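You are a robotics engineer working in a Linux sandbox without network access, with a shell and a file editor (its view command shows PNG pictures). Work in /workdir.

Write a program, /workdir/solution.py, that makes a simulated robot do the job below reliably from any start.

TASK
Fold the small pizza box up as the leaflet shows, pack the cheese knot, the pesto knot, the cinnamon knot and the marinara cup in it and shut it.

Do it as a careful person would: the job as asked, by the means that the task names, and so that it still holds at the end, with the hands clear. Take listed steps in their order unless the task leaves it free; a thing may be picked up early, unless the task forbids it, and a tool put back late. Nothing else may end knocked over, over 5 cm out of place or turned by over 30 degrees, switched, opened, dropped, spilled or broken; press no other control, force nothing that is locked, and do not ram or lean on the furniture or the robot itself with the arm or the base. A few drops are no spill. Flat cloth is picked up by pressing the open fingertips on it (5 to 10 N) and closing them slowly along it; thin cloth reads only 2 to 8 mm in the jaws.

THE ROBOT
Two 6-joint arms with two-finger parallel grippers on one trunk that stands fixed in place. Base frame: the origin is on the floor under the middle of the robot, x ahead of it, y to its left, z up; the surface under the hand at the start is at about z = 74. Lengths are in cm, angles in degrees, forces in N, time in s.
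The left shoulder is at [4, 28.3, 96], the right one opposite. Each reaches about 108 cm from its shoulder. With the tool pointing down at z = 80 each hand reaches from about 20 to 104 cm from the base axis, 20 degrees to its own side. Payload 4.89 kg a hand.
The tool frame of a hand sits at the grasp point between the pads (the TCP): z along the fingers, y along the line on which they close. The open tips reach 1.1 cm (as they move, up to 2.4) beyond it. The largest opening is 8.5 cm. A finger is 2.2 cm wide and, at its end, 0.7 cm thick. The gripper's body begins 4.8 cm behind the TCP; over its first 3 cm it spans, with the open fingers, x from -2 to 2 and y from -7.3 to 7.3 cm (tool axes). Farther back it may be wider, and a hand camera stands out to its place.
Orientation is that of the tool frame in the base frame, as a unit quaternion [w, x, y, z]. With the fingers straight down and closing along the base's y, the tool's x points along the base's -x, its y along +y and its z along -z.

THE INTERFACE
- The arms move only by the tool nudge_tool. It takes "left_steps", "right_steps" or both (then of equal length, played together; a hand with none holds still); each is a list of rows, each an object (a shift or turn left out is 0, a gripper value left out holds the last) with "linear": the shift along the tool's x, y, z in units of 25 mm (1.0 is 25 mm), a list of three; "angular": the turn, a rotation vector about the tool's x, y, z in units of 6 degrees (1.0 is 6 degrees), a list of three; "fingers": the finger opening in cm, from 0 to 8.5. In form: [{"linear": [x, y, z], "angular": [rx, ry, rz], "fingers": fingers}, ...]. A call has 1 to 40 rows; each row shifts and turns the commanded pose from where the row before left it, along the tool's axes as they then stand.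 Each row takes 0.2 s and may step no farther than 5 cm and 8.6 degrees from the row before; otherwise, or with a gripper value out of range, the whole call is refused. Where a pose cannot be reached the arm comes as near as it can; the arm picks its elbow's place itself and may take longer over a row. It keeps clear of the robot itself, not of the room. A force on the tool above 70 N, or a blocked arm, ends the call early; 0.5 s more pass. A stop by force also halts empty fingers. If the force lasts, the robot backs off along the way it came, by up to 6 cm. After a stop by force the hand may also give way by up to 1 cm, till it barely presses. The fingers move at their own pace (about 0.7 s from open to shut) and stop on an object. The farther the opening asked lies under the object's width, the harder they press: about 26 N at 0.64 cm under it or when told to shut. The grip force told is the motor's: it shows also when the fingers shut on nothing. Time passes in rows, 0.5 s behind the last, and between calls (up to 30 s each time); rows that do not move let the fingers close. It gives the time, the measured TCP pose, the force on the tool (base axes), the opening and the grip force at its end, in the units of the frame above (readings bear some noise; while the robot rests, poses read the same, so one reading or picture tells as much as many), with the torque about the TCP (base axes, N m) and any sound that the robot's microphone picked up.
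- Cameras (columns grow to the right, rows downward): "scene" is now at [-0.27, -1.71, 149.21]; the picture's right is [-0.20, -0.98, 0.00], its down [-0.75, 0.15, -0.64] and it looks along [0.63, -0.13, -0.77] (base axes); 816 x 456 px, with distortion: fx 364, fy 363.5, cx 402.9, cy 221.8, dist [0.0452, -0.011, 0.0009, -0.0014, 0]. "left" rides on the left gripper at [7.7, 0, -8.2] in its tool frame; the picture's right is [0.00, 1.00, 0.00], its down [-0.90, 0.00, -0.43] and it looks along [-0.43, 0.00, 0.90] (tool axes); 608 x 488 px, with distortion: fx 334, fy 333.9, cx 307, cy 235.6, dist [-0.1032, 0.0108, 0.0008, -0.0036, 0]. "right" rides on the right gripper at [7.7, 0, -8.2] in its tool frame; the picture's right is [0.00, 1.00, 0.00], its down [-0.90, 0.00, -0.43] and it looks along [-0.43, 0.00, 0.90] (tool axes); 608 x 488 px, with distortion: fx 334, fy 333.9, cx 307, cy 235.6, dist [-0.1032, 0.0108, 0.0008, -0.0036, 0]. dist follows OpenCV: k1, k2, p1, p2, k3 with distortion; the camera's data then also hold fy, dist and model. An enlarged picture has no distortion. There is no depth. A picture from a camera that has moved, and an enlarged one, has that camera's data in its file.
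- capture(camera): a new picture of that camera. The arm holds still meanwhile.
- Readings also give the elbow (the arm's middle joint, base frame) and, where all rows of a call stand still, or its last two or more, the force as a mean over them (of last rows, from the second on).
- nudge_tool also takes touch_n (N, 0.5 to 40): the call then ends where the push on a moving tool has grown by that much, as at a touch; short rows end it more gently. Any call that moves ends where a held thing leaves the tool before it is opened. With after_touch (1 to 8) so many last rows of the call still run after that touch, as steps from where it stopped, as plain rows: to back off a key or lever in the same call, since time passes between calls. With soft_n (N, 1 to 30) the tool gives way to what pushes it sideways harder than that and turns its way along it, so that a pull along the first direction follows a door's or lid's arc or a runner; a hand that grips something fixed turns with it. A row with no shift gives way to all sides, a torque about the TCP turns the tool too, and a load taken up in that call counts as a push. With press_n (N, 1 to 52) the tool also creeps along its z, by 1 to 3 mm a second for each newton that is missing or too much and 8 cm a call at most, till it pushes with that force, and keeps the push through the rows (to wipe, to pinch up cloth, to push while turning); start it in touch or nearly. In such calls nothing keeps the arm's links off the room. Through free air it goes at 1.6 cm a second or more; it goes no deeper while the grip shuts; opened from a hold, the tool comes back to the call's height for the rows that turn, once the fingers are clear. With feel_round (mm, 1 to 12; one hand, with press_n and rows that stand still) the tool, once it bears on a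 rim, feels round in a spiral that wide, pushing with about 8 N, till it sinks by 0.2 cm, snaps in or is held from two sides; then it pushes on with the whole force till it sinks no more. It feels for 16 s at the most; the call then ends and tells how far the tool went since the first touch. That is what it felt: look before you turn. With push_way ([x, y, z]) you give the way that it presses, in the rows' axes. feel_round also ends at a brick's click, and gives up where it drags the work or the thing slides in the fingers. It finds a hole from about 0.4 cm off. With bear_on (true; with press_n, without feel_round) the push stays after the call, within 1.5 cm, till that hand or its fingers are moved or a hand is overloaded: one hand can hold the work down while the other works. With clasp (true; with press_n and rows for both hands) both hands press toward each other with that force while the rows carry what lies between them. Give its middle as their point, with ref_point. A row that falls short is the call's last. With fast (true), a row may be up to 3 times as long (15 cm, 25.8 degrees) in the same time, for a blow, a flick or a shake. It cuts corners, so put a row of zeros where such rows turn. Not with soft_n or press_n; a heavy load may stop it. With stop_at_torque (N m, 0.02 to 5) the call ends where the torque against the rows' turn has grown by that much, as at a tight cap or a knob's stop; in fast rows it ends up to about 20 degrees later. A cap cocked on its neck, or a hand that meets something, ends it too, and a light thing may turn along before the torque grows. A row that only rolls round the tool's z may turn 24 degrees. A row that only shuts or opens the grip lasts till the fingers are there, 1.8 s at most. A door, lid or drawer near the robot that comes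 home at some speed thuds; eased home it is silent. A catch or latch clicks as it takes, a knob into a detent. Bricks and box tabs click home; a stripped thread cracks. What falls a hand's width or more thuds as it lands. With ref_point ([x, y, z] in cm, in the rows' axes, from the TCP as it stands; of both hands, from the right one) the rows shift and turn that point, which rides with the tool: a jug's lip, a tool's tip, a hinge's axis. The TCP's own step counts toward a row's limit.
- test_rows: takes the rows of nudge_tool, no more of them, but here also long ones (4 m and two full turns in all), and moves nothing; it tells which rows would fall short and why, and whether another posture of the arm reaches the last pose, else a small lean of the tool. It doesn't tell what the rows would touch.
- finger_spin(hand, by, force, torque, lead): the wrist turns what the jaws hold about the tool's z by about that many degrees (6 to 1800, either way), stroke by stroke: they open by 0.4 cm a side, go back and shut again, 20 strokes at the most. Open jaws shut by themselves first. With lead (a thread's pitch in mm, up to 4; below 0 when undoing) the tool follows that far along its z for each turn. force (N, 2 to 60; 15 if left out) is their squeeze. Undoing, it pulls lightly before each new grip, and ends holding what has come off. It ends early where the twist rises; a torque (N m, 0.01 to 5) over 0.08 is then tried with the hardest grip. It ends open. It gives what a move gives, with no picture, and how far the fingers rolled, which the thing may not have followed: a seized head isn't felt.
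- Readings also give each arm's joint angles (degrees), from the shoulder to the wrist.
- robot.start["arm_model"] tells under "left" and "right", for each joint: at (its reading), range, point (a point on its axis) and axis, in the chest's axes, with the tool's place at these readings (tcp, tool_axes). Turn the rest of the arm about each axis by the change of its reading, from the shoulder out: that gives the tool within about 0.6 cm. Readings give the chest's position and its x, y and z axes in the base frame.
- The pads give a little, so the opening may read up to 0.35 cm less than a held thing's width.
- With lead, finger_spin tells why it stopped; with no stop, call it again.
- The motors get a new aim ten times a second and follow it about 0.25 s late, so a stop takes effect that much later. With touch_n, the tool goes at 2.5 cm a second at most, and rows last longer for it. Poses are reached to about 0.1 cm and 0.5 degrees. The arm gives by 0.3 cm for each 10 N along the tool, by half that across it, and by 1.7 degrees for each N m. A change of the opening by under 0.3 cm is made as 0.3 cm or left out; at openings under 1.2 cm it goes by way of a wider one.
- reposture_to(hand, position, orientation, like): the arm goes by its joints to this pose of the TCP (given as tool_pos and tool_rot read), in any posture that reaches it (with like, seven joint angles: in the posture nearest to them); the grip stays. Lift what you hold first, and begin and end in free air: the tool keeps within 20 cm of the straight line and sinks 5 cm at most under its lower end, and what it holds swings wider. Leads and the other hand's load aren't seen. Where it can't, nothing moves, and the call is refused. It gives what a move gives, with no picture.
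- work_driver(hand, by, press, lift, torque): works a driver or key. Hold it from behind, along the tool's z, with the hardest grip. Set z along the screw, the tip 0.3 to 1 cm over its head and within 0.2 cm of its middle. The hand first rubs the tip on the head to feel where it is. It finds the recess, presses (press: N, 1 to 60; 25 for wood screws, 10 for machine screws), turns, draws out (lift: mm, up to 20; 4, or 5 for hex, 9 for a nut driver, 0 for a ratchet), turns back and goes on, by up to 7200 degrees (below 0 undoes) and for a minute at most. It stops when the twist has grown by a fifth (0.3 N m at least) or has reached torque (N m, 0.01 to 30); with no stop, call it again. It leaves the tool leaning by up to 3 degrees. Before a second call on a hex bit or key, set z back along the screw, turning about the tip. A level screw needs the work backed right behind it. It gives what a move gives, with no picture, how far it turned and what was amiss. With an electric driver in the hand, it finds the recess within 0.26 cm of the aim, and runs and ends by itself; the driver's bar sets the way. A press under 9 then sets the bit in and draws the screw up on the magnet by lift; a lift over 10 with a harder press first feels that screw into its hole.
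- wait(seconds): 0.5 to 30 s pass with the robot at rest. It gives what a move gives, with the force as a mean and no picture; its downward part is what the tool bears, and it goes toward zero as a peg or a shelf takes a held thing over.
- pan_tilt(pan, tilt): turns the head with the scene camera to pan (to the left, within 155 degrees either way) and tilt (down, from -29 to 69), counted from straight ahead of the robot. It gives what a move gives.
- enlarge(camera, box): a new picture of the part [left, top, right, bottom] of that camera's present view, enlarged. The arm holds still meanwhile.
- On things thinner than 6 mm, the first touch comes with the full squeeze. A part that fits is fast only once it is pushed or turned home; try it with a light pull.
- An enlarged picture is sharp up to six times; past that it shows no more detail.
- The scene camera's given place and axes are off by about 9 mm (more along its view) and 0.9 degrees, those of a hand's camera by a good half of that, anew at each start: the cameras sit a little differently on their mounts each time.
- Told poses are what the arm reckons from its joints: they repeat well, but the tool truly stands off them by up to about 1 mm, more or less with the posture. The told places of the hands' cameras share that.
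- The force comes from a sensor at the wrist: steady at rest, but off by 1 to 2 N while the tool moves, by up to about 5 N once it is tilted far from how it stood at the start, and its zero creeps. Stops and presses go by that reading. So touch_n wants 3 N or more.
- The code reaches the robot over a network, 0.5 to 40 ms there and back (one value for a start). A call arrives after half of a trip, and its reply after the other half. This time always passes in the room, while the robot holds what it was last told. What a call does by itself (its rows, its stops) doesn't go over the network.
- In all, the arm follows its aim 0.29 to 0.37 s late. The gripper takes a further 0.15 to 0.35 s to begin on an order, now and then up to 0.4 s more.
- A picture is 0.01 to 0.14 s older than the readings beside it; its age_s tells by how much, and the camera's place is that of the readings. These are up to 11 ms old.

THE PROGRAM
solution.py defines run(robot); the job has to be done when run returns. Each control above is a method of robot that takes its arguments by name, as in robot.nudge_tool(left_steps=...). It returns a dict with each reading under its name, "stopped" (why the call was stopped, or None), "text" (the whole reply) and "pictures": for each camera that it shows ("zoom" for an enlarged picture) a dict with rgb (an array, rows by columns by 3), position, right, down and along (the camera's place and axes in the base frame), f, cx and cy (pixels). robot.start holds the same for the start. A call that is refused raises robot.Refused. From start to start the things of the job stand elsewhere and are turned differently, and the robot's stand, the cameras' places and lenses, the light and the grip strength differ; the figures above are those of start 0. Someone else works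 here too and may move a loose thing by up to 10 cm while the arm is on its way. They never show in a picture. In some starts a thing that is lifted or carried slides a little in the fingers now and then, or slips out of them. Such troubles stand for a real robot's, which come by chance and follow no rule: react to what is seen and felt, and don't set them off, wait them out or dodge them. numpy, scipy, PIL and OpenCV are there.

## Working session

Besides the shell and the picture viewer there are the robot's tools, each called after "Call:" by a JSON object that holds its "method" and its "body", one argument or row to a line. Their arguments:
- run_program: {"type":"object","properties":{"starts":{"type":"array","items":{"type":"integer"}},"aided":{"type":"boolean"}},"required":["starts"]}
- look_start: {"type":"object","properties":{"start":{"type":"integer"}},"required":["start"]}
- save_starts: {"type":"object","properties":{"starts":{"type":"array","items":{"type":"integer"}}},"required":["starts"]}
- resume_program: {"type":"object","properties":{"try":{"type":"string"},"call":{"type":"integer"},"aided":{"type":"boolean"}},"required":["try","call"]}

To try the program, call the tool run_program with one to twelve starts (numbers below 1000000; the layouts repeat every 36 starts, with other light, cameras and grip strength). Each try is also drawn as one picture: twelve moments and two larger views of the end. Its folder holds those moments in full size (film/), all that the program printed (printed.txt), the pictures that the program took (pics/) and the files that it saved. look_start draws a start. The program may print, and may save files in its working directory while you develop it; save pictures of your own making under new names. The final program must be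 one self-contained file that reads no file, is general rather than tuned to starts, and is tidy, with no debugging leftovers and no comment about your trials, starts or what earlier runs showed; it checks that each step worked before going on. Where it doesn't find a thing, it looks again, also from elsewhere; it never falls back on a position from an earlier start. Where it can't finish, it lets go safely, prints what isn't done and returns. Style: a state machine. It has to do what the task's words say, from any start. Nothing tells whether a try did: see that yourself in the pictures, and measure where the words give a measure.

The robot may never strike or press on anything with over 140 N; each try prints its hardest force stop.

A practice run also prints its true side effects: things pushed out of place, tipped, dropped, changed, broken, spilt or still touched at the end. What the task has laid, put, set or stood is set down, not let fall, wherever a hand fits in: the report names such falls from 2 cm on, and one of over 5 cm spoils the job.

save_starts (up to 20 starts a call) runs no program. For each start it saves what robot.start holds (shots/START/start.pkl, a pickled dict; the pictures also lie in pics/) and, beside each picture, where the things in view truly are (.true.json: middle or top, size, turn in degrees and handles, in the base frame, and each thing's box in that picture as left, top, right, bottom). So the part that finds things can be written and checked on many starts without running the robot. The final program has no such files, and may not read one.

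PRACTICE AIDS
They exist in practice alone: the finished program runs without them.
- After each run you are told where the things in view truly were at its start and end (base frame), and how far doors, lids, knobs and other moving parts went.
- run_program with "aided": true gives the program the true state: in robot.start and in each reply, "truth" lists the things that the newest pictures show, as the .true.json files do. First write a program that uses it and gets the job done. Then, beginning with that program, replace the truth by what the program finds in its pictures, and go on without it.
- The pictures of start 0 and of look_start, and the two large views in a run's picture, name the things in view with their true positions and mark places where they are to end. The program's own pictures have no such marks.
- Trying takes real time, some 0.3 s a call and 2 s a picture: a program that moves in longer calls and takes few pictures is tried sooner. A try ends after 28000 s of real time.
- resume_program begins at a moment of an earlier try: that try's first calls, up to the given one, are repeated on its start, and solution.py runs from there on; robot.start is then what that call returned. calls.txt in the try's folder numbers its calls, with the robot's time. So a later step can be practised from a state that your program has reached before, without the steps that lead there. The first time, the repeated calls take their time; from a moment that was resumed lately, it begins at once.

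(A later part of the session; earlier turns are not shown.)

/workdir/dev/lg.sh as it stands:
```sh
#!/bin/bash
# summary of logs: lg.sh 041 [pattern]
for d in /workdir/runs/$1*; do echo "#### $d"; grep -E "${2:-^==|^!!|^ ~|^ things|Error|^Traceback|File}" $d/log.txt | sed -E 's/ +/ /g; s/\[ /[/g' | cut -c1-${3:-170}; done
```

```bash
cd /workdir; dev/lg.sh 041 . 200 | tail -75
```

```text
 [29] t=61.9 r n6 tip [-0.01 5.58 11.91] F [-0.17 -0.48 -0.1 ] op 0.0 gf 30.1 | [44.9 -56.8 -170. ] 
 [30] t=63.6 r n5 tip [4.18 6.93 25.56] F [0.35 -0.36 1.7 ] op 8.52 gf 0.1 | [44.9 -56.8 -170. ] 
 [32] t=67.3 r n13 tip [0.02 11.23 33.6 ] F [0.62 0.11 1. ] op 8.52 gf 0.2 | [44.9 -56.8 -170. ] 
 ~ FAILED inspect the box is not to be seen
 ~ [33] inspect err [0. 0. 0.] 
== [32] t=67.3 fold_panel right side box [44.9 -56.8 -170. ]
 [34] t=71.4 l n14 tip [-2.46 -12.79 12.08] F [-0.81 -0.57 -0.9 ] op 0.0 gf 23.6 | [44.9 -56.8 -170. ] 
 [35] t=74.7 r n13 tip [16.24 0.05 12.08] F [-0.42 0.48 -0.4 ] op 0.0 gf 33.1 | [44.9 -56.8 -170. ] 
 ~ [37] locate err [-0.17 0.42 -0.51] 
 [38] t=81.3 l n5 tip [-2.5 -3.12 2.23] F [-0.53 -0.72 -1. ] op 0.0 gf 23.2 | [44.9 -56.8 -170. ] 
 [39] t=83.2 l n8 tip [-2.56 -3.06 1.03] F [-0.9 -0.56 -0.3 ] op 0.0 gf 30.5 stopped in row 7 (left hand): the force on the tool changed by as much as was asked; the commanded pose now lies on the row
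 [40] t=85.2 l n7 tip [-2.6 -3.06 0.97] F [3.31 -15.36 44.1 ] op 0.0 gf 31.2 | [44.9 -56.8 -170. ] 
 ~ [41] locate err [-0.25 0.45 -0.07] 
 [42] t=91.4 r n5 tip [16.27 0.08 0.56] F [-0.3 0.05 -0.1 ] op 0.0 gf 32.7 | [44.9 -56.9 -170. ] 
 [43] t=92.6 r n3 tip [16.27 0.07 0.58] F [-0.15 0.33 0.3 ] op 0.0 gf 33.3 | [44.9 -56.9 -170. ] 
 [44] t=94.0 r n4 tip [16.23 -0.06 0.02] F [2.08 -0.87 10.3 ] op 0.0 gf 32.8 | [44.9 -56.9 -170. ] 
 [45] t=94.9 r n1 tip [15.72 -0.04 0.04] F [0.6 -0.61 2.6 ] op 0.0 gf 33.1 | [44.9 -56.9 -170. ] 
 [46] t=96.5 r n5 tip [15.14 0.11 0.05] F [19.82 4.75 0.5 ] op 0.0 gf 30.5 | [45.3 -56.9 -170. ] 
 [47] t=99.5 r n12 tip [13.77 -0.03 2.78] F [-0.18 0.13 -0.2 ] op 0.0 gf 32.7 | [45.4 -56.9 -170. ] RS=2
 [48] t=101.0 r n4 tip [15.86 -0.1 0.19] F [0.12 0.08 -0.4 ] op 0.0 gf 33.0 | [45.4 -56.9 -170. ] RS=2
 [49] t=102.0 r n2 tip [15.14 0.02 0.17] F [16.08 2.56 0.4 ] op 0.0 gf 31.1 | [45.4 -56.9 -170. ] 
 [50] t=110.6 r n40 tip [6.39 -0.07 1.25] F [0.02 0.1 -0.3 ] op 0.0 gf 32.9 | [45.4 -56.9 -170. ] RS=5
 [51] t=112.5 r n6 tip [6.39 -0.07 1.25] F [-0.16 0.23 -0.6 ] op 0.0 gf 32.7 | [45.4 -56.9 -170. ] RS=5
 [52] t=114.5 r n7 tip [12.18 -0.04 5.1 ] F [-0.32 0.46 -0.7 ] op 0.0 gf 32.3 | [45.4 -56.9 -170. ] RS=5
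 [53] t=116.1 r n5 tip [12.28 -0.1 12.12] F [-0.21 0.54 -0.4 ] op 0.0 gf 33.4 | [45.4 -56.9 -170. ] RS=5
 [54] t=118.3 l n8 tip [-2.52 -13.79 9.68] F [-0.6 -0.5 -1.2] op 0.0 gf 23.4 | [44.6 -54.9 -170. ] RS=5
 [55] t=121.9 l n14 tip [-13.47 -60.84 35.62] F [0.07 0.39 0.1 ] op 0.0 gf 23.3 | [44.6 -54.9 -170. ] RS=5
 [56] t=124.7 r n7 tip [-4.17 -0.02 25.72] F [0. 0. -1.8] op 8.52 gf 0.1 | [44.6 -54.9 -170. ] RS=5
 ~ [57] inspect err [-0.07 0.05 0.86] RS 52/5
 ~ judge right side NOT OK
== [56] t=124.7 fold_panel right side box [44.68 -54.94 -169.14]
 [58] t=128.4 l n14 tip [-2.39 -13.08 11.78] F [-0.96 -0.73 -0.7 ] op 0.0 gf 23.6 | [44.6 -54.9 -170. ] RS=5
 [59] t=130.5 r n7 tip [16.27 -0.03 12.02] F [-0.55 0.31 -0.5 ] op 0.0 gf 32.7 | [44.6 -54.9 -170. ] RS=5
 ~ [61] locate err [-0.17 0.37 -0.07] 
 [62] t=137.0 l n5 tip [-2.42 -2.98 2.3 ] F [-0.98 -0.95 -0.7 ] op 0.0 gf 23.6 | [44.6 -54.9 -170. ] RS=5
 [63] t=139.0 l n8 tip [-2.46 -2.95 1.05] F [-1.02 -0.63 -0.2 ] op 0.0 gf 31.0 stopped in row 7 (left hand): the force on the tool changed by as much as was asked; the commanded pose now lies on the r
 [64] t=141.0 l n7 tip [-2.44 -2.94 1. ] F [3.39 -11.36 44.4 ] op 0.0 gf 30.5 | [44.6 -54.9 -170. ] RS=5
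 ~ [65] locate err [-0.21 0.39 0.72] 
 [66] t=147.2 r n5 tip [16.21 -0.02 0.55] F [-0.42 0.49 0.1 ] op 0.0 gf 33.4 | [44.6 -54.9 -170. ] RS=5
 [67] t=148.4 r n3 tip [16.21 -0.01 0.55] F [-0.15 0.84 -0.1 ] op 0.0 gf 32.5 | [44.6 -54.9 -170. ] RS=5
 [68] t=149.8 r n4 tip [16.15 0.07 0.18] F [-1.08 2.34 2.2 ] op 0.0 gf 32.4 stopped in row 4 (right hand): the force on the tool passed its limit at 70 N (the readings are from after the stop); the co
!! fold panel: stopped in row 4 (right hand): the force on the tool passed its limit at 70 N (the readings are from after the stop); the commanded pose is now the measured one
 [69] t=152.2 l n4 tip [-2.57 -2.81 1.1 ] F [-0.5 -1.03 -0.6 ] op 1.99 gf 0.1 | [44.6 -55.2 -170. ] RS=5
 [70] t=154.2 l n7 tip [-2.65 -13.39 11.89] F [-0.78 -0.36 -1.6 ] op 1.99 gf 0.2 | [44.6 -55.2 -170. ] RS=5
 [71] t=157.7 r n4 tip [16.24 -0.07 0.08] F [-0.34 0.37 0.2 ] op 1.99 gf 0.1 | [44.6 -55.2 -170. ] RS=5
 [72] t=159.5 r n6 tip [16.21 -0.13 12.01] F [0.23 0.16 -0.8 ] op 1.99 gf 0.0 | [44.6 -55.2 -170. ] RS=5
 [73] t=161.9 r n8 tip [-4.2 7.13 25.64] F [0.17 0.37 -1.5 ] op 8.52 gf 0.0 | [44.6 -55.2 -170. ] RS=5
 ~ [74] inspect err [-0.04 0.02 0.91] RS 53/5
== [73] t=161.9 fold_panel right side box [44.65 -55.21 -169.09]
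 [75] t=163.3 l n2 tip [-2.5 -12.95 12.05] F [-0.8 -0.97 -0.7 ] op 0.0 gf 32.7 | [44.6 -55.2 -170. ] RS=5
 [76] t=165.5 r n8 tip [16.26 0.01 12. ] F [-0.46 0.8 -0.1 ] op 0.0 gf 31.8 | [44.6 -55.2 -170. ] RS=5
 ~ [78] locate err [-0.17 0.28 0.05] 
 [79] t=172.1 l n5 tip [-2.47 -3.05 2.17] F [-0.6 -0.5 -0.7] op 0.0 gf 33.3 | [44.6 -55.2 -170. ] RS=5
 [80] t=174.0 l n8 tip [-2.54 -2.99 1.06] F [-0.93 -0.65 0.1 ] op 0.0 gf 30.8 stopped in row 7 (left hand): the force on the tool changed by as much as was asked; the commanded pose now lies on the ro
 [81] t=176.0 l n7 tip [-2.54 -2.98 0.99] F [2.57 -14.17 43.7 ] op 0.0 gf 30.8 | [44.6 -55.2 -170. ] RS=5
 ~ [82] locate err [-0.24 0.41 0.81] 
 [83] t=182.2 r n5 tip [16.31 -0.01 0.65] F [0. 0. 0.] op 0.0 gf 32.2 | [44.6 -55.2 -170. ] RS=5
 [84] t=183.4 r n3 tip [16.27 -0.01 0.62] F [-0. 0.51 0.1 ] op 0.0 gf 32.8 | [44.7 -55.2 -170. ] RS=5
 [85] t=184.9 r n4 tip [16.21 0.01 0.03] F [0.74 -1.97 11. ] op 0.0 gf 32.5 | [44.7 -55.3 -170. ] RS=5
 [86] t=185.7 r n1 tip [15.7 0.01 0.06] F [-0.36 0.78 -0.1 ] op 0.0 gf 32.4 | [44.7 -55.3 -170. ] RS=5
 [87] t=187.3 r n5 tip [15.21 0.15 0.04] F [19.85 3.74 1.1 ] op 0.0 gf 31.4 | [45. -55.3 -169. ] RS=5
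 [88] t=190.3 r n12 tip [14.12 0.16 2.83] F [12.89 3.55 3.3 ] op 0.0 gf 31.5 | [45. -55.3 -169. ] RS=39
 [89] t=191.8 r n4 tip [15.92 -0.04 0.13] F [-0.04 0.31 0.4 ] op 0.0 gf 32.4 | [45. -55.3 -169. ] RS=15
 [90] t=192.8 r n2 tip [15.03 0.01 0.18] F [12.61 0.44 3. ] op 0.0 gf 30.3 | [45. -55.3 -169. ] RS=15
 [91] t=201.4 r n40 tip [6.53 0.01 1.65] F [5.62 -1.48 11.9 ] op 0.0 gf 30.7 | [45. -55.3 -169. ] RS=159 RFE=-73 RBE=-72
 [92] t=203.2 r n6 tip [6.53 0.01 1.65] F [5.21 -0.99 11.5 ] op 0.0 gf 31.2 | [45. -55.3 -169. ] RS=159 RFE=-73 RBE=-73
 [93] t=205.3 r n7 tip [12.27 -0.01 5.06] F [-0.3 0.57 -0.3 ] op 0.0 gf 32.4 | [45. -55.3 -169. ] RS=91 RFE=-39 RBE=-39
 [94] t=206.9 r n5 tip [12.31 -0.01 12.13] F [0.14 0.18 -0.4 ] op 0.0 gf 32.7 | [45. -55.3 -169. ] RS=91 RFE=-39 RBE=-39
 [95] t=209.1 l n8 tip [-2.57 -13.78 9.73] F [-0.74 -0.67 -1.5 ] op 0.0 gf 33.1 | [44.3 -53.3 -169. ] RS=91 RFE=-39 RBE=-39
 [96] t=212.7 l n14 tip [-14.42 -58.96 35.64] F [-0.2 0.55 0.1 ] op 0.0 gf 33.4 | [44.3 -53.3 -169. ] RS=91 RFE=-39 RBE=-39
 [97] t=215.5 r n7 tip [-4.12 -0.01 25.59] F [-0.43 -0.12 -2. ] op 8.52 gf 0.1 | [44.3 -53.3 -169. ] RS=91 RFE=-39 RBE=-39
 ~ [98] inspect err [-0.08 0.03 0.58] RS 98/91
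 ~ judge right side ok
== [97] t=215.5 fold_panel left side box [44.38 -53.32 -168.42]
== END t=215.5 calls 98 cpu 6 [44.3 -53.3 -169. ] RS=91 RFE=-39 RBE=-39
```

```bash
cd /workdir; ls; wc -l src/*.py dev/*.py; cat src/a_base.py src/b_arm.py
```

```text
__pycache__
dev
pics
runs
shots
show_true.py
solution.py
src
start0
   175 src/a_base.py
    89 src/b_arm.py
   220 src/c_see.py
   170 src/d_room.py
   417 src/e_plan.py
   312 src/f_move.py
   450 src/g_job.py
    28 dev/e1.py
    38 dev/e10.py
    45 dev/e11.py
    24 dev/e2.py
    23 dev/e3.py
    13 dev/e4.py
    32 dev/e5.py
    22 dev/e6.py
     7 dev/e7.py
     8 dev/e8.py
     4 dev/e9.py
    54 dev/kin.py
    18 dev/ld.py
    66 dev/lib.py
    12 dev/m1.py
    21 dev/m2.py
     9 dev/mk.py
    51 dev/mock.py
   301 dev/plan.py
    20 dev/rect.py
    24 dev/t1.py
    16 dev/t2.py
    19 dev/t3.py
    17 dev/t4.py
    11 dev/t5.py
     7 dev/tk.py
    17 dev/tv.py
    26 dev/vis.py
    94 dev/z_dev.py
  2860 total
"""Fold a small pizza box, pack three knots and a sauce cup into it and shut it.

Lengths are in cm, angles in degrees, forces in N. The box frame has its origin on the table
under the middle of the box's base, x towards its right side, y towards its lid and z up.
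"""
import re
from collections import Counter, namedtuple
from functools import partial

import cv2
import numpy as np
from scipy import ndimage, sparse
from scipy.optimize import linear_sum_assignment
from scipy.sparse.csgraph import dijkstra
from scipy.spatial.transform import Rotation

A = np.array
X, Y, UP = np.eye(3)
TABLE = 74.0
HANDS = ('left', 'right')
OTHER = {'left': 'right', 'right': 'left'}


class Trouble(Exception):
    """A step did not work out as it should."""


# ---------------------------------------------------------------------------------- geometry

def sin(degrees):
    return np.sin(np.radians(degrees))


def cos(degrees):
    return np.cos(np.radians(degrees))


def dot(a, b):
    return (a * b).sum(-1)


def norm(v):
    return np.linalg.norm(v, axis=-1)


def unit(v):
    return v / (norm(v)[..., None] + 1e-12)


def wrap(degrees):
    return (degrees + 180) % 360 - 180


def heading(degrees):
    return A([cos(degrees), sin(degrees), 0.0])


def azimuth(v):
    return np.degrees(np.arctan2(v[1], v[0]))


def rot(axis, degrees):
    x, y, z = axis
    cross = A([[0, -z, y], [z, 0, -x], [-y, x, 0]])
    return np.eye(3) + sin(degrees) * cross + (1 - cos(degrees)) * cross @ cross


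def angle_between(R0, R1):
    return np.degrees(np.arccos(np.clip((np.trace(R0.T @ R1) - 1) / 2, -1, 1)))


def down(yaw, lean=0, toward=0):
    """Tool pointing down with its x along `yaw`, its body leaning to the azimuth `toward`."""
    return rot(heading(toward + 90), lean) @ rot(UP, yaw) @ np.diag([1.0, -1, -1])


# --------------------------------------------------------------------------------- the blank

CARD = 0.3
Panel = namedtuple('Panel', 'parent hinge out outline')


def cut_blank():
    """The panels as they lie flat: parent, a point on the crease, outward azimuth, outline."""
    def band(y0, half0, y1, half1):
        return [(-half0, y0), (half0, y0), (half1, y1), (-half1, y1)]

    panels = {
        'base': (None, (0, 0), 0, band(-9.65, 9.15, 9.65, 9.15)),
        'front wall': ('base', (0, -9.65), -90, band(-9.65, 9.15, -14.7, 9.15)),
        'wall top': ('front wall', (0, -14.7), -90, band(-14.7, 8.8, -15.45, 8.8)),
        'inner wall': ('wall top', (0, -15.45), -90, band(-15.45, 8.8, -20.15, 8.6)),
        'back wall': ('base', (0, 9.65), 90, band(9.65, 9.0, 14.75, 9.0)),
        'lid': ('back wall', (0, 14.75), 90, band(14.75, 8.65, 33.1, 8.65)),
        'flap': ('lid', (0, 33.1), 90, band(33.1, 8.2, 37.35, 7.05)),
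    }
    side = A([(9.15, -9.35), (14.25, -9.35), (14.25, 9.35), (9.15, 9.35)])
    ear = A([(9.35, 9.35), (14.05, 9.35), (14.05, 13.15), (13.1, 15.18), (9.35, 15.18)])
    wing = A([(8.65, 15.3), (10.3, 16.2), (12, 18.2), (13, 20.2), (13, 30.85), (8.65, 32.4)])
    for hand, sx in (('right', 1), ('left', -1)):
        panels[f'{hand} side'] = ('base', (9.15 * sx, 0), 90 - 90 * sx, side * (sx, 1))
        panels[f'{hand} wing'] = ('lid', (8.65 * sx, 25.5), 90 - 90 * sx, wing * (sx, 1))
        for end, sy in (('front', -1), ('back', 1)):
            panels[f'{hand} {end} ear'] = (f'{hand} side', (11.7 * sx, 9.35 * sy), 90 * sy,
                                           ear * (sx, sy))
    blank = {}
    for name, (parent, hinge, out, outline) in panels.items():
        outline = A(outline, float)
        if cv2.contourArea(outline.astype(np.float32), oriented=True) < 0:
            outline = outline[::-1]
        blank[name] = Panel(parent, A([*hinge, CARD / 2]), out,
                            np.c_[outline, np.full(len(outline), CARD / 2)])
    return blank


BLANK = cut_blank()


class Box:
    """Where the box lies and how far each of its panels is folded."""

    def __init__(self, pose=(0, 0, 0), folds=()):
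        self.pose = A(pose, float)
        self.folds = {**dict.fromkeys(BLANK, 0.0), **dict(folds)}
        self.origin = A([pose[0], pose[1], TABLE])
        self.axes = rot(UP, pose[2])
        self.frames = {}
        for name, panel in BLANK.items():
            R, t = self.frames[panel.parent] if panel.parent else (self.axes, self.origin)
            bend = rot(heading(panel.out - 90), self.folds[name])
            self.frames[name] = R @ bend, t + R @ (panel.hinge - bend @ panel.hinge)

    def at(self, pose):
        return Box(pose, self.folds)

    def folded(self, folds):
        return Box(self.pose, {**self.folds, **folds})

    def world(self, points):
        return self.origin + A(points, float) @ self.axes.T

    def local(self, points):
        return (points - self.origin) @ self.axes

    def corners(self, name):
        R, t = self.frames[name]
        return BLANK[name].outline @ R.T + t

    def distance(self, points):
        """From points to the nearest panel that stands off the table."""
        nearest = np.full(points.shape[:-1], 99.0)
        for name, (R, t) in self.frames.items():
            if self.corners(name)[:, 2].max() > TABLE + 1:
                outline, flat = BLANK[name].outline, (points - t) @ R
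                gap = norm(flat - np.clip(flat, outline.min(0), outline.max(0))) - CARD / 2
                nearest = np.minimum(nearest, gap)
        return nearest

    def outline(self):
        """Points along the edges of all panels, in the box frame."""
        rings = [self.corners(name) for name in BLANK]
        return self.local(np.concatenate([ring + (np.roll(ring, 1, 0) - ring) * k / 4
                                          for ring in rings for k in range(4)]))

    def pierced(self, eye, points):
        """For each panel, at what share of the way from the eye to each point the ray meets it."""
        shares = []
        for name, (R, t) in self.frames.items():
            outline = BLANK[name].outline
            start, ray = (eye - t) @ R, (points - eye) @ R
            share = (CARD / 2 - start[2]) / np.where(abs(ray[:, 2]) < 1e-6, 1e-6, ray[:, 2])
            outward = np.cross(np.roll(outline, -1, 0) - outline, UP)
            inside = ((start + ray * share[:, None]) @ outward.T < dot(outline, outward)).all(1)
            shares.append(np.where(inside & (share > 0), share, np.inf))
        return A(shares)


# ---------------------------------------------------------------------------------- the arms

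TIP = 2.37
HAND_BALLS = A([
    [0, 0, 1.3, 1.1], [0, 0, -0.6, 1.3], [0, 1.2, -2.8, 1.7], [0, -1.2, -2.8, 1.7],
    [0, 3, -5.2, 2], [0, -3, -5.2, 2], [0, 4.3, -7.2, 2.1], [0, -4.3, -7.2, 2.1],
    [0, 0, -8.5, 3.8], [0, 0, -12, 4.3], [8.2, 0, -9.2, 2.2], [5.5, 0, -11, 1.5],
    [-5, 0, -11, 2.2], [0, 0, -16.5, 4.2], [0, 0, -20.5, 4.2], [0, 0, -24, 4.8], [0, 0, -27, 4.5]])
SPREAD = A([0.5, -0.5, 0.42, -0.42, 0.28, -0.28, 0.15, -0.15] + [0] * 9)
RADII = np.r_[HAND_BALLS[:, 3], 4.5, 4.5, 4.5, 4.3, 4.5, 4.5, 4.2, 4.2, 4.4, 4.8, 5.5, 6.5,
              6.5, 6.5, 5.5, 5.5, 5.5, 5.5, 7]


def tip_length(opening):
    """How far the fingertips reach beyond the TCP."""
    return float(np.interp(opening, [2, 3.5, 5, 6.5, 7.5, 8.5], [TIP, 2.28, 2.08, 1.72, 1.42, 1.05]))


def hand_balls(p, R, opening=0):
    centres = HAND_BALLS[:, :3] + np.outer(SPREAD * opening, Y)
    return p[..., None, :] + centres @ np.swapaxes(R, -1, -2)


def ball_gap(a, b, some=slice(None)):
    """The gap between two arms, each given as its row of balls, of which `some` are looked at."""
    a, b = a[..., some, :], b[..., some, :]
    square = dot(a, a)[..., :, None] + dot(b, b)[..., None, :] - 2 * a @ np.swapaxes(b, -1, -2)
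    return (np.sqrt(np.maximum(square, 0)) - RADII[some, None] - RADII[some]).min((-1, -2))


class Arm:
    """Closed-form kinematics of one arm with its elbow up, and its shape as a row of balls."""
    UPPER, FORE, OFFSET, LINK, TOOL = 42.5, 39.2, 13.4, 10.0, 24.2
    LIMITS = A([[-170, 170], [-95, 112], [2, 164], [-66, 273], [20, 160], [-175, 175]])

    def __init__(self, hand):
        self.side = 1 if hand == 'left' else -1
        self.base = A([6.0, 42 * self.side, 96])

    def plane(self, q1):
        c, s = np.cos(q1), np.sin(q1)
        return np.stack([c, -self.side * s, 0 * c], -1), np.stack([-s, -self.side * c, 0 * c], -1)

    def solve(self, p, R):
        """Joint angles for tool poses, and how much slack each leaves (below 0: out of reach)."""
        z = R[..., 2]
        wrist = p - self.TOOL * z - self.base
        radius = np.maximum(norm(wrist[..., :2]), self.OFFSET + 1e-3)
        q1 = np.arctan2(-self.side * wrist[..., 1], wrist[..., 0]) - np.arcsin(self.OFFSET / radius)
        u, v = self.plane(q1)
        pitch = np.arctan2(dot(z, u), -z[..., 2])
        q5 = np.arccos(np.clip(dot(z, v), -1, 1))
        out = dot(wrist, u) - self.LINK * np.cos(pitch)
        up = wrist[..., 2] - self.LINK * np.sin(pitch)
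        span = np.hypot(out, up)
        q3 = np.arccos(np.clip((span ** 2 - self.UPPER ** 2 - self.FORE ** 2)
                               / (2 * self.UPPER * self.FORE), -1, 1))
        q2 = np.arctan2(out, up) - np.arctan2(self.FORE * np.sin(q3),
                                              self.UPPER + self.FORE * np.cos(q3))
        w = u * np.cos(pitch)[..., None] + UP * np.sin(pitch)[..., None]
        q6 = np.arctan2(-self.side * dot(R[..., 1], w), -dot(R[..., 0], w))
        q = np.degrees(np.stack([q1, q2, q3, pitch + q2 + q3, q5, q6], -1))
        within = np.minimum(q - self.LIMITS[:, 0], self.LIMITS[:, 1] - q).min(-1)
        reach = np.minimum(self.UPPER + self.FORE - span, radius - 24)
        return q, np.where(reach < 0, reach, np.minimum(reach, within / 3))

    def chain(self, q):
        q1, q2, q3, q4, q5, q6 = np.moveaxis(np.radians(q)[..., None], -2, 0)
        u, v = self.plane(q1[..., 0])
        elbow = self.base + self.UPPER * (u * np.sin(q2) + UP * np.cos(q2))
        fore = elbow + self.FORE * (u * np.sin(q2 + q3) + UP * np.cos(q2 + q3))
        pitch = q4 - q2 - q3
        w = u * np.cos(pitch) + UP * np.sin(pitch)
        z = (u * np.sin(pitch) - UP * np.cos(pitch)) * np.sin(q5) + v * np.cos(q5)
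        x = -w * np.cos(q6) + np.cross(z, w) * np.sin(q6) * self.side
        wrist = fore + self.OFFSET * v + self.LINK * w
        links = [wrist - k * w for k in (5, 10, 13)] + [fore + k * v for k in (6.5, 0, -2)]
        links += [fore + (elbow - fore) * k / 6 for k in range(1, 7)] + [elbow + 7 * v]
        links += [elbow + 13.8 * v + (self.base - elbow) * k / 5 for k in range(6)]
        return wrist + self.TOOL * z, np.stack([x, np.cross(z, x), z], -1), np.stack(links, -2)

    def balls(self, q, opening=0):
        p, R, links = self.chain(q)
        return np.concatenate([hand_balls(p, R, opening), links], -2)


ARMS = {hand: Arm(hand) for hand in HANDS}
```

```bash
cd /workdir; cat src/c_see.py src/d_room.py
```

```text
# ------------------------------------------------------------------------------------ seeing

GRID_LOW, GRID_SIZE, CELL = A([0.0, -140.0]), (290, 460), 0.5
GRID = GRID_LOW + CELL * np.moveaxis(np.indices(GRID_SIZE), 0, -1)


class Camera:
    """What is known of one hand camera: how it sits off its told place, and its colours."""

    def __init__(self):
        self.offset = np.zeros(6)
        self.card = A([0.18, -0.34])
        self.table = A([0.0, -0.02])


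class View:
    """One picture of a hand camera; colours are kept as log(R/G), log(B/G) and log brightness."""

    def __init__(self, picture, camera, obstructions=()):
        self.camera = camera
        self.told = A(picture['position'], float)
        self.told_axes = A([picture[k] for k in ('right', 'down', 'along')], float).T
        self.focal = A([picture['f'], picture.get('fy', picture['f'])])
        self.middle = A([picture['cx'], picture['cy']])
        self.dist = picture.get('dist', np.zeros(5))
        rgb = np.log(cv2.GaussianBlur(picture['rgb'].astype(np.float32), (0, 0), 0.9) + 3)
        self.colour = np.dstack([rgb[..., 0] - rgb[..., 1], rgb[..., 2] - rgb[..., 1], rgb.mean(2)])
        top = rgb.max(2)
        dark = (top < np.percentile(top, 80) - 0.85) & (norm(self.colour[..., :2]) < 0.3)
        parts, _ = ndimage.label(cv2.morphologyEx(dark.astype(np.uint8), cv2.MORPH_OPEN, np.ones((7, 7))))
        hidden = ((parts > 0) & (np.bincount(parts.ravel())[parts] > 2500)).astype(np.uint8)
        for centre, radius in obstructions:
            depth = (centre - self.told) @ self.told_axes[:, 2]
            if depth > max(radius, 0.6 * norm(centre - self.told)):
                size = radius * self.focal[0] * norm(centre - self.told) / depth ** 2
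                cv2.circle(hidden, [int(k) for k in self.project(centre)], int(size), 1, -1)
        self.seen = 1 - cv2.dilate(hidden, np.ones((7, 7))).astype(np.float32)

    @property
    def eye(self):
        return self.told + self.told_axes @ self.camera.offset[:3]

    def project(self, points, offset=None):
        offset = self.camera.offset if offset is None else offset
        p = (points - self.told) @ self.told_axes - offset[:3]
        p = p - np.cross(np.radians(offset[3:]), p)
        depth = np.maximum(p[..., 2], 1e-3)
        x, y = p[..., 0] / depth, p[..., 1] / depth
        r2 = np.minimum(x * x + y * y, 2.2)
        k1, k2, p1, p2, k3 = self.dist
        gain = 1 + r2 * (k1 + r2 * (k2 + r2 * k3))
        xy = np.stack([x * gain + (2 * p1 * x * y + p2 * (r2 + 2 * x * x)) * (r2 < 2.2),
                       y * gain + (2 * p2 * x * y + p1 * (r2 + 2 * y * y)) * (r2 < 2.2)], -1)
        return self.middle + self.focal * np.clip(xy, -9, 9)

    @staticmethod
    def read(image, pixels):
        flat = pixels.astype(np.float32).reshape(-1, pixels.shape[-2], 2)
        return cv2.remap(image, flat, None, cv2.INTER_LINEAR).reshape(pixels.shape[:-1] + image.shape[2:])

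    def from_above(self, image, height=0.0):
        """An image of this view laid on the map's grid, at a height over the table."""
        return self.read(image, self.project(np.dstack([GRID, np.full(GRID_SIZE, TABLE + height)])))

    def card(self):
        """How much each pixel looks like card, from 0 to 1."""
        off = (self.colour[..., :2] - self.camera.card) / (0.17, 0.2)
        return np.exp(-dot(off, off) ** 1.5 * 0.7).astype(np.float32)


def edge_samples(spacing=0.6):
    """Points along the outline of every flat panel: panel number, point, way along the edge."""
    rows = []
    for number, panel in enumerate(BLANK.values()):
        for a, b in zip(panel.outline, np.roll(panel.outline, -1, 0)):
            count = int(norm(b - a) / spacing)
            rows += [[number, *(a + (b - a) * (k + 0.5) / count), *unit(b - a)] for k in range(count)]
    rows = A(rows)
    return rows[:, 0].astype(int), rows[:, 1:4], rows[:, 4:]


EDGE_PANEL, EDGE_POINT, EDGE_WAY = edge_samples()


class Edges:
    """The edges of the box as one view should show them."""

    def __init__(self, box, view):
        R = A([frame[0] for frame in box.frames.values()])[EDGE_PANEL]
        self.panel, self.flat = EDGE_PANEL, EDGE_POINT
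        points, way = self.points(box), np.einsum('nij,nj->ni', R, EDGE_WAY)
        outward = unit(np.cross(way, points - view.eye))
        outward *= np.sign(dot(outward, np.cross(way, R[..., 2])))[:, None]
        self.flat = EDGE_POINT + np.outer(np.sign(dot(outward, R[..., 2])), UP * CARD / 2)
        points = self.points(box)
        pixels = view.project(points)
        own = np.arange(len(BLANK))[:, None] == EDGE_PANEL
        front = np.where(own, np.inf, box.pierced(view.eye, points - 0.1 * outward)).min(0)
        keep = (front > 1 - 0.5 / norm(points - view.eye)) & (view.read(view.seen, pixels) > 0.99)
        tangent = unit(view.project(points + 0.2 * way) - pixels)
        normal = tangent[:, ::-1] * (1, -1)
        normal *= np.sign(dot(normal, view.project(points + 0.2 * outward) - pixels))[:, None]
        behind = np.minimum(box.pierced(view.eye, points + 0.25 * outward).min(0),
                            box.pierced(view.eye, points + 0.7 * outward).min(0))
        self.rim = np.isinf(behind)[keep]
        self.panel, self.flat, self.pixels, self.normal = (
            each[keep] for each in (self.panel, self.flat, pixels, normal))

    def points(self, box):
        R, t = (A(each)[self.panel] for each in zip(*box.frames.values()))
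        return np.einsum('nij,nj->ni', R, self.flat) + t

    def match(self, view, card, reach):
        """How far out along its normal each rim sample finds the card's rim, and how plainly."""
        steps = np.arange(-reach - 3, reach + 3.1, 0.5)
        line = self.pixels[:, None] + steps[:, None] * self.normal[:, None]
        cardness, seen = view.read(card, line), view.read(view.seen, line) > 0.99
        fall = (cardness[:, :-12] - cardness[:, 12:]) * seen[:, :-12] * seen[:, 12:]
        colour = view.read(view.colour, line)[..., :2]
        slope = norm(colour[:, 8:-4] - colour[:, 4:-8]) * (fall > 0.35)
        weight = slope * np.exp(-0.5 * (steps[6:-6] / reach) ** 2)
        near = abs(np.arange(slope.shape[1]) - weight.argmax(1)[:, None]) <= 4
        peak = np.maximum(slope - 0.6 * (slope * near).max(1, keepdims=True), 0) * near
        found = self.rim & (peak.sum(1) > 0)
        return peak @ steps[6:-6] / (peak.sum(1) + 1e-9), found


def fit_box(views, box, loose=None, slide=(1.0, 3.0), calibrate=False, reaches=(12, 8, 5, 3, 3)):
    """Fit the box's pose, the `loose` folds and, if asked, the cameras to the rims in the views.

    `loose` and `slide` tell how far off the folds and the pose may be. Gives the box, the share
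    of the rim that was found in place, and the uncertainty that is left in each figure.
    """
    loose = loose or {}
    cameras = list({id(view.camera): view.camera for view in views}.values()) * calibrate
    first = np.concatenate([box.pose, [box.folds[name] for name in loose]] + [np.zeros(6)] * len(cameras))
    spread = np.r_[slide[0], slide[0], slide[1], list(loose.values()), [0.5] * 6 * len(cameras)]
    size = 3 + len(loose)
    state = np.concatenate([first[:size]] + [camera.offset for camera in cameras])
    cards = [view.card() for view in views]

    def build(values):
        return Box(values[:3], {**box.folds, **dict(zip(loose, values[3:size]))})

    for reach in reaches:
        now = build(state)
        nudged = [build(state + 0.01 * step) for step in np.eye(len(state))[:size]]
        slopes, misses, expected = [], [], 0
        for view, card in zip(views, cards):
            edges = Edges(now, view)
            if not edges.rim.any():
                continue
            miss, found = edges.match(view, card, reach)
            moved = [view.project(edges.points(each)) for each in nudged]
            for camera in cameras:
                moved += [view.project(edges.points(now), camera.offset + 0.01 * step)
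                          if camera is view.camera else edges.pixels for step in np.eye(6)]
            slopes.append((dot(A(moved) - edges.pixels, edges.normal).T / 0.01)[found])
            misses.append(miss[found])
            expected += edges.rim.sum()
        if not expected:
            return box, 0.0, spread[:size]
        J, miss, change = np.concatenate(slopes), np.concatenate(misses), np.zeros(len(state))
        for scale in (reach, reach / 2, reach / 3, reach / 3):
            weight = 0.1 / (1 + ((miss - J @ change) / scale) ** 2) ** 2
            normal = J.T @ (J * weight[:, None]) + np.diag(spread ** -2.0)
            change = np.linalg.solve(normal, J.T @ (weight * miss) + (first - state) / spread ** 2)
        state = state + change
        for k, camera in enumerate(cameras):
            camera.offset = state[size + 6 * k:size + 6 * k + 6]
    share = (abs(miss - J @ change) < 2).sum() / max(expected, 25)
    return build(state), share, np.sqrt(np.diag(np.linalg.inv(normal)))[:size]


def search_box(views, box, turn=180, shift=np.inf):
    """Slide and turn the box's silhouette over the views; gives the best pose and its score."""
    seen = sum(view.from_above(view.seen) for view in views)
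    card = sum(view.from_above((2 * view.card() - 1) * view.seen) for view in views)
    card = (card / np.maximum(seen, 1)).astype(np.float32)[::2, ::2]
    eye, cells = views[0].eye, GRID[::2, ::2]
    best = (-np.inf, box)
    for yaw in box.pose[2] + np.arange(-turn, turn, 3.0):
        turned, shape = box.at([*box.pose[:2], yaw]), np.zeros((101, 101), np.uint8)
        for name in BLANK:
            ray = turned.corners(name) - eye
            shadow = (eye + ray * (TABLE - eye[2]) / np.minimum(ray[:, 2:], -5) - turned.origin)[:, 1::-1]
            cv2.fillConvexPoly(shape, np.round((shadow + 50) * 16).astype(np.int32), 1, shift=4)
        kernel = (2.0 * shape - cv2.dilate(shape, np.ones((7, 7)))) / shape.sum()
        score = cv2.filter2D(card, -1, kernel.astype(np.float32), borderType=cv2.BORDER_CONSTANT)
        score[norm(cells - box.pose[:2]) > shift] = -np.inf
        where = np.unravel_index(score.argmax(), score.shape)
        if score[where] > best[0]:
            best = (score[where], turned.at([*cells[where], wrap(yaw)]))
    return best[1], best[0]


def measure_box(views, box, names, loose):
    """The box as the views show it, where it may have moved and the named folds may be anything."""
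    cards = [((2 * view.card() - 1) * view.seen)[::2, ::2] for view in views]

    def likeness(guess):
        total = 0
        for view, card in zip(views, cards):
            shape = np.zeros(card.shape, np.uint8)
            for name in BLANK:
                cv2.fillConvexPoly(shape, np.round(view.project(guess.corners(name)) * 8).astype(np.int32), 1, shift=4)
            total += card[shape > 0].sum()
        return total

    for lost in (False, True):
        guess = search_box(views, box, turn=45, shift=20)[0] if lost else box
        guess = guess.at(fit_box(views, guess, {**loose, **dict.fromkeys(names, 10)}, slide=(2, 5))[0].pose)
        for name in names * 2:
            guess = max((guess.folded({name: fold}) for fold in [guess.folds[name], *range(0, 130, 5)]), key=likeness)
        guess, share, _ = fit_box(views, guess, {**loose, **dict.fromkeys(names, 10)}, reaches=(8, 5, 3, 3))
        if share > 0.6:
            return guess
    return None


# ---------------------------------------------------------------------------------- the table

THINGS = ('cheese knot', 'pesto knot', 'cinnamon knot', 'marinara cup')


def footprint(box, grow=0.0):
    """The map cells under the box."""
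    mask = np.zeros(GRID_SIZE, np.uint8)
    for name in BLANK:
        cells = (box.corners(name)[:, 1::-1] - GRID_LOW[::-1]) / CELL
        cv2.fillConvexPoly(mask, np.round(cells).astype(np.int32), 1)
    return depth_in(mask == 0) <= grow


def depth_in(mask):
    """How far inside the mask each cell lies; below 0 outside it."""
    if mask.all() or not mask.any():
        return np.full(mask.shape, 99.0 if mask.any() else -99.0)
    return CELL * (ndimage.distance_transform_edt(mask) - ndimage.distance_transform_edt(~mask))


def learn_colours(views, box):
    """Take each camera's colours of card and table from the flat blank and its surroundings."""
    on, around = footprint(box, -1.5), footprint(box, 7) & ~footprint(box, 2)
    for camera in {view.camera for view in views}:
        laid = [(view.from_above(view.colour)[..., :2], view.from_above(view.seen) > 0.99)
                for view in views if view.camera is camera]
        card = np.concatenate([colour[on & seen] for colour, seen in laid])
        table = np.concatenate([colour[around & seen] for colour, seen in laid])
        if len(card) > 500:
            camera.card = np.median(card, 0)
            camera.table = camera.card + (-0.18, 0.32)
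            grey = table[norm(table - camera.table) < 0.12]
            if len(grey) > 200:
                camera.table = np.median(grey, 0)


def ground_in(view, blank):
    """Which cells a view shows as bare table top (or mat), as the floor below, and at all."""
    smooth = cv2.GaussianBlur(view.colour, (0, 0), 1.5)
    light = cv2.GaussianBlur(view.colour[..., 2], (0, 0), 0.8)
    rough = view.from_above(cv2.morphologyEx(light, cv2.MORPH_GRADIENT, np.ones((5, 5))))
    tint = view.from_above(smooth)[..., :2] - view.camera.table
    seen = (view.from_above(view.seen) > 0.99) & (norm(GRID - view.eye[:2]) < 1.5 * (view.eye[2] - TABLE))
    grey = seen & (norm(tint) < 0.1) & (tint[..., 0] - tint[..., 1] < 0.085) & (rough < 0.13)
    mat = ndimage.binary_opening(seen & (tint[..., 0] < -0.3), iterations=2)
    known = ndimage.binary_dilation(mat, iterations=3) | blank
    parts, _ = ndimage.label(ndimage.binary_opening(grey | known, iterations=2))
    sizes = np.bincount(parts.ravel())
    joined = np.isin(parts, parts[blank]) | (sizes[parts] * CELL ** 2 > 900)
    floor = seen & (tint[..., 0] > 0.28) & (tint[..., 1] > -0.35) & ~blank
    return joined & (parts > 0) & (grey | mat), floor, seen


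def best_rectangle(votes):
    """The turned rectangle on the map that holds the most votes, as a mask."""
    centre = (np.argwhere(votes > 0).mean(0) * CELL + GRID_LOW)
    steps = np.arange(-120, 120.0)
    plane = np.stack(np.meshgrid(steps, steps, indexing='ij'), -1)

    def best_at(yaw):
        cells = (centre + plane @ rot(UP, yaw)[:2, :2].T - GRID_LOW) / CELL
        turned = View.read(votes, cells[..., ::-1]) - 1e-3
        limits = [[100, 140], [100, 140]]
        for axis in (0, 1, 0, 1, 0, 1):
            total = np.cumsum(turned.take(range(*limits[1 - axis]), 1 - axis).sum(1 - axis))
            end = (total - np.minimum.accumulate(total)).argmax()
            begin = total[:end + 1].argmin()
            limits[axis] = [begin + 1, max(end + 1, begin + 2)]
        return total[end] - total[begin], yaw, limits

    _, yaw, _ = max(best_at(yaw) for yaw in np.arange(0, 90, 3.0))
    _, yaw, limits = max(best_at(yaw + more) for more in np.arange(-2.5, 2.6, 0.5))
    along = (GRID - centre) @ rot(UP, yaw)[:2, :2] - steps[0] + 0.5
    return ((along > A(limits)[:, 0]) & (along < A(limits)[:, 1])).all(-1)


def blobs(likeness, least, most):
    """The middles of the round patches of a map whose area lies between two bounds."""
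    parts, count = ndimage.label(ndimage.binary_opening(ndimage.binary_fill_holes(likeness > 0.5)))
    found = []
    for number, window in enumerate(ndimage.find_objects(parts), 1):
        window = tuple(slice(max(0, each.start - 1), each.stop + 1) for each in window)
        part = parts[window] == number
        weight = np.maximum(likeness[window], ndimage.binary_erosion(part)) * ndimage.binary_dilation(part)
        if least < weight.sum() * CELL ** 2 < most:
            middle = (GRID[window] * weight[..., None]).sum((0, 1)) / weight.sum()
            if norm(GRID[window][part] - middle).max() < 3.4:
                found.append(middle)
    return found


def doughy(colour):
    """How much colours, taken against the table's, look like a knot."""
    return np.clip((-colour[..., 1] - 0.42) / 0.12, 0, 1) * (colour[..., 0] > -0.1)


def find_things(view):
    """The knots and cups that a view shows, as (middle, colour) and as middles."""
    colour = cv2.GaussianBlur(view.colour, (0, 0), 0.8) - np.r_[view.camera.table, 0].astype(np.float32)
    seen = ndimage.binary_erosion(view.from_above(view.seen, 2) > 0.99, iterations=5)
    seen &= norm(GRID - view.eye[:2]) < view.eye[2] - TABLE
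    low, high = view.from_above(colour, 1.7), view.from_above(colour, 3.05)
    red = np.clip((high[..., 0] + high[..., 1] - 0.06) / 0.1, 0, 1) * (high[..., 0] > 0.1)

    def cell(middle):
        return tuple(np.round((middle - GRID_LOW) / CELL).astype(int))

    knots = [(middle, np.median(low[norm(GRID - middle) < 1.5], 0))
             for middle in blobs(doughy(low), 8, 24) if seen[cell(middle)]]
    return knots, [middle for middle in blobs(red, 12, 30)
                   if seen[cell(middle)] and red[abs(norm(GRID - middle) - 4.2) < 0.6].mean() < 0.15]


def name_things(knots, cups):
    """Tell apart three knots and a cup that stand together: the reddest, then the brightest."""
    for cup in sorted(cups, key=lambda cup: sum(norm(knot[0] - cup) for knot in knots)):
        near = [knot for knot in knots if norm(knot[0] - cup) < 22]
        if len(near) == 3:
            near.sort(key=lambda knot: knot[1][0])
            pesto, cheese = sorted(near[:2], key=lambda knot: knot[1][2])
            return dict(zip(THINGS, (cheese[0], pesto[0], near[2][0], cup)))
    return None


def tray_under(things):
    """The map cells of the square tray on which the things stand two by two."""
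    places = A(list(things.values()))
    offsets = (places - places.mean(0)) @ (1, 1j)
    yaw = np.degrees(np.angle((offsets ** 4).sum())) / 4 + 45
    return (abs((GRID - places.mean(0)) @ rot(UP, yaw)[:2, :2]) < 9.7).all(-1)


class Room:
    """The table top and what stands on it, as maps of distances."""
    TALL, LOW = 28.0, 3.5

    def __init__(self):
        self.maps = np.full(GRID_SIZE + (3,), 99, np.float32)
        self.maps[..., 1] = 22 - GRID[..., 0]

    def chart(self, views, box, tray):
        """Until this is done, tall things are taken to stand everywhere ahead of the robot."""
        blank = footprint(box, 1.5)
        bare, floor, seen = np.any([ground_in(view, blank) for view in views], 0)
        top = best_rectangle(np.where(bare & ~floor, 1, -1.0 * (floor & ~bare)).astype(np.float32))
        free = ndimage.binary_closing(bare | blank | (depth_in(tray) > -3), iterations=4)
        tall = ndimage.binary_opening(seen & ~free & (depth_in(top) > 2.5), iterations=5)
        self.maps[..., 0], self.maps[..., 1] = depth_in(top), -depth_in(tall)
        self.set_tray(tray)

    def set_tray(self, tray):
        self.maps[..., 2] = -depth_in(tray) - 0.5

    def lookup(self, points):
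        """At each point: how far it is inside the table's edge, from tall things and from the tray."""
        cells = np.round((points[..., :2] - GRID_LOW) / CELL).astype(int)
        cells = np.clip(cells, 0, A(GRID_SIZE) - 1)
        return np.moveaxis(self.maps[cells[..., 0], cells[..., 1]], -1, 0)

    def clearance(self, balls):
        """How far an arm stays off the table and the things on it; the fingers may touch the table."""
        _, tall, low = self.lookup(balls)
        height = balls[..., 2] - TABLE
        gap = np.minimum(*(np.where((away > 0) & (over > 0), np.hypot(away, over), np.maximum(away, over))
                           for away, over in ((tall, height - self.TALL), (low, height - self.LOW))))
        gap[..., 4:] = np.minimum(gap[..., 4:], height[..., 4:] + 1)
        return (gap - RADII).min(-1)
```

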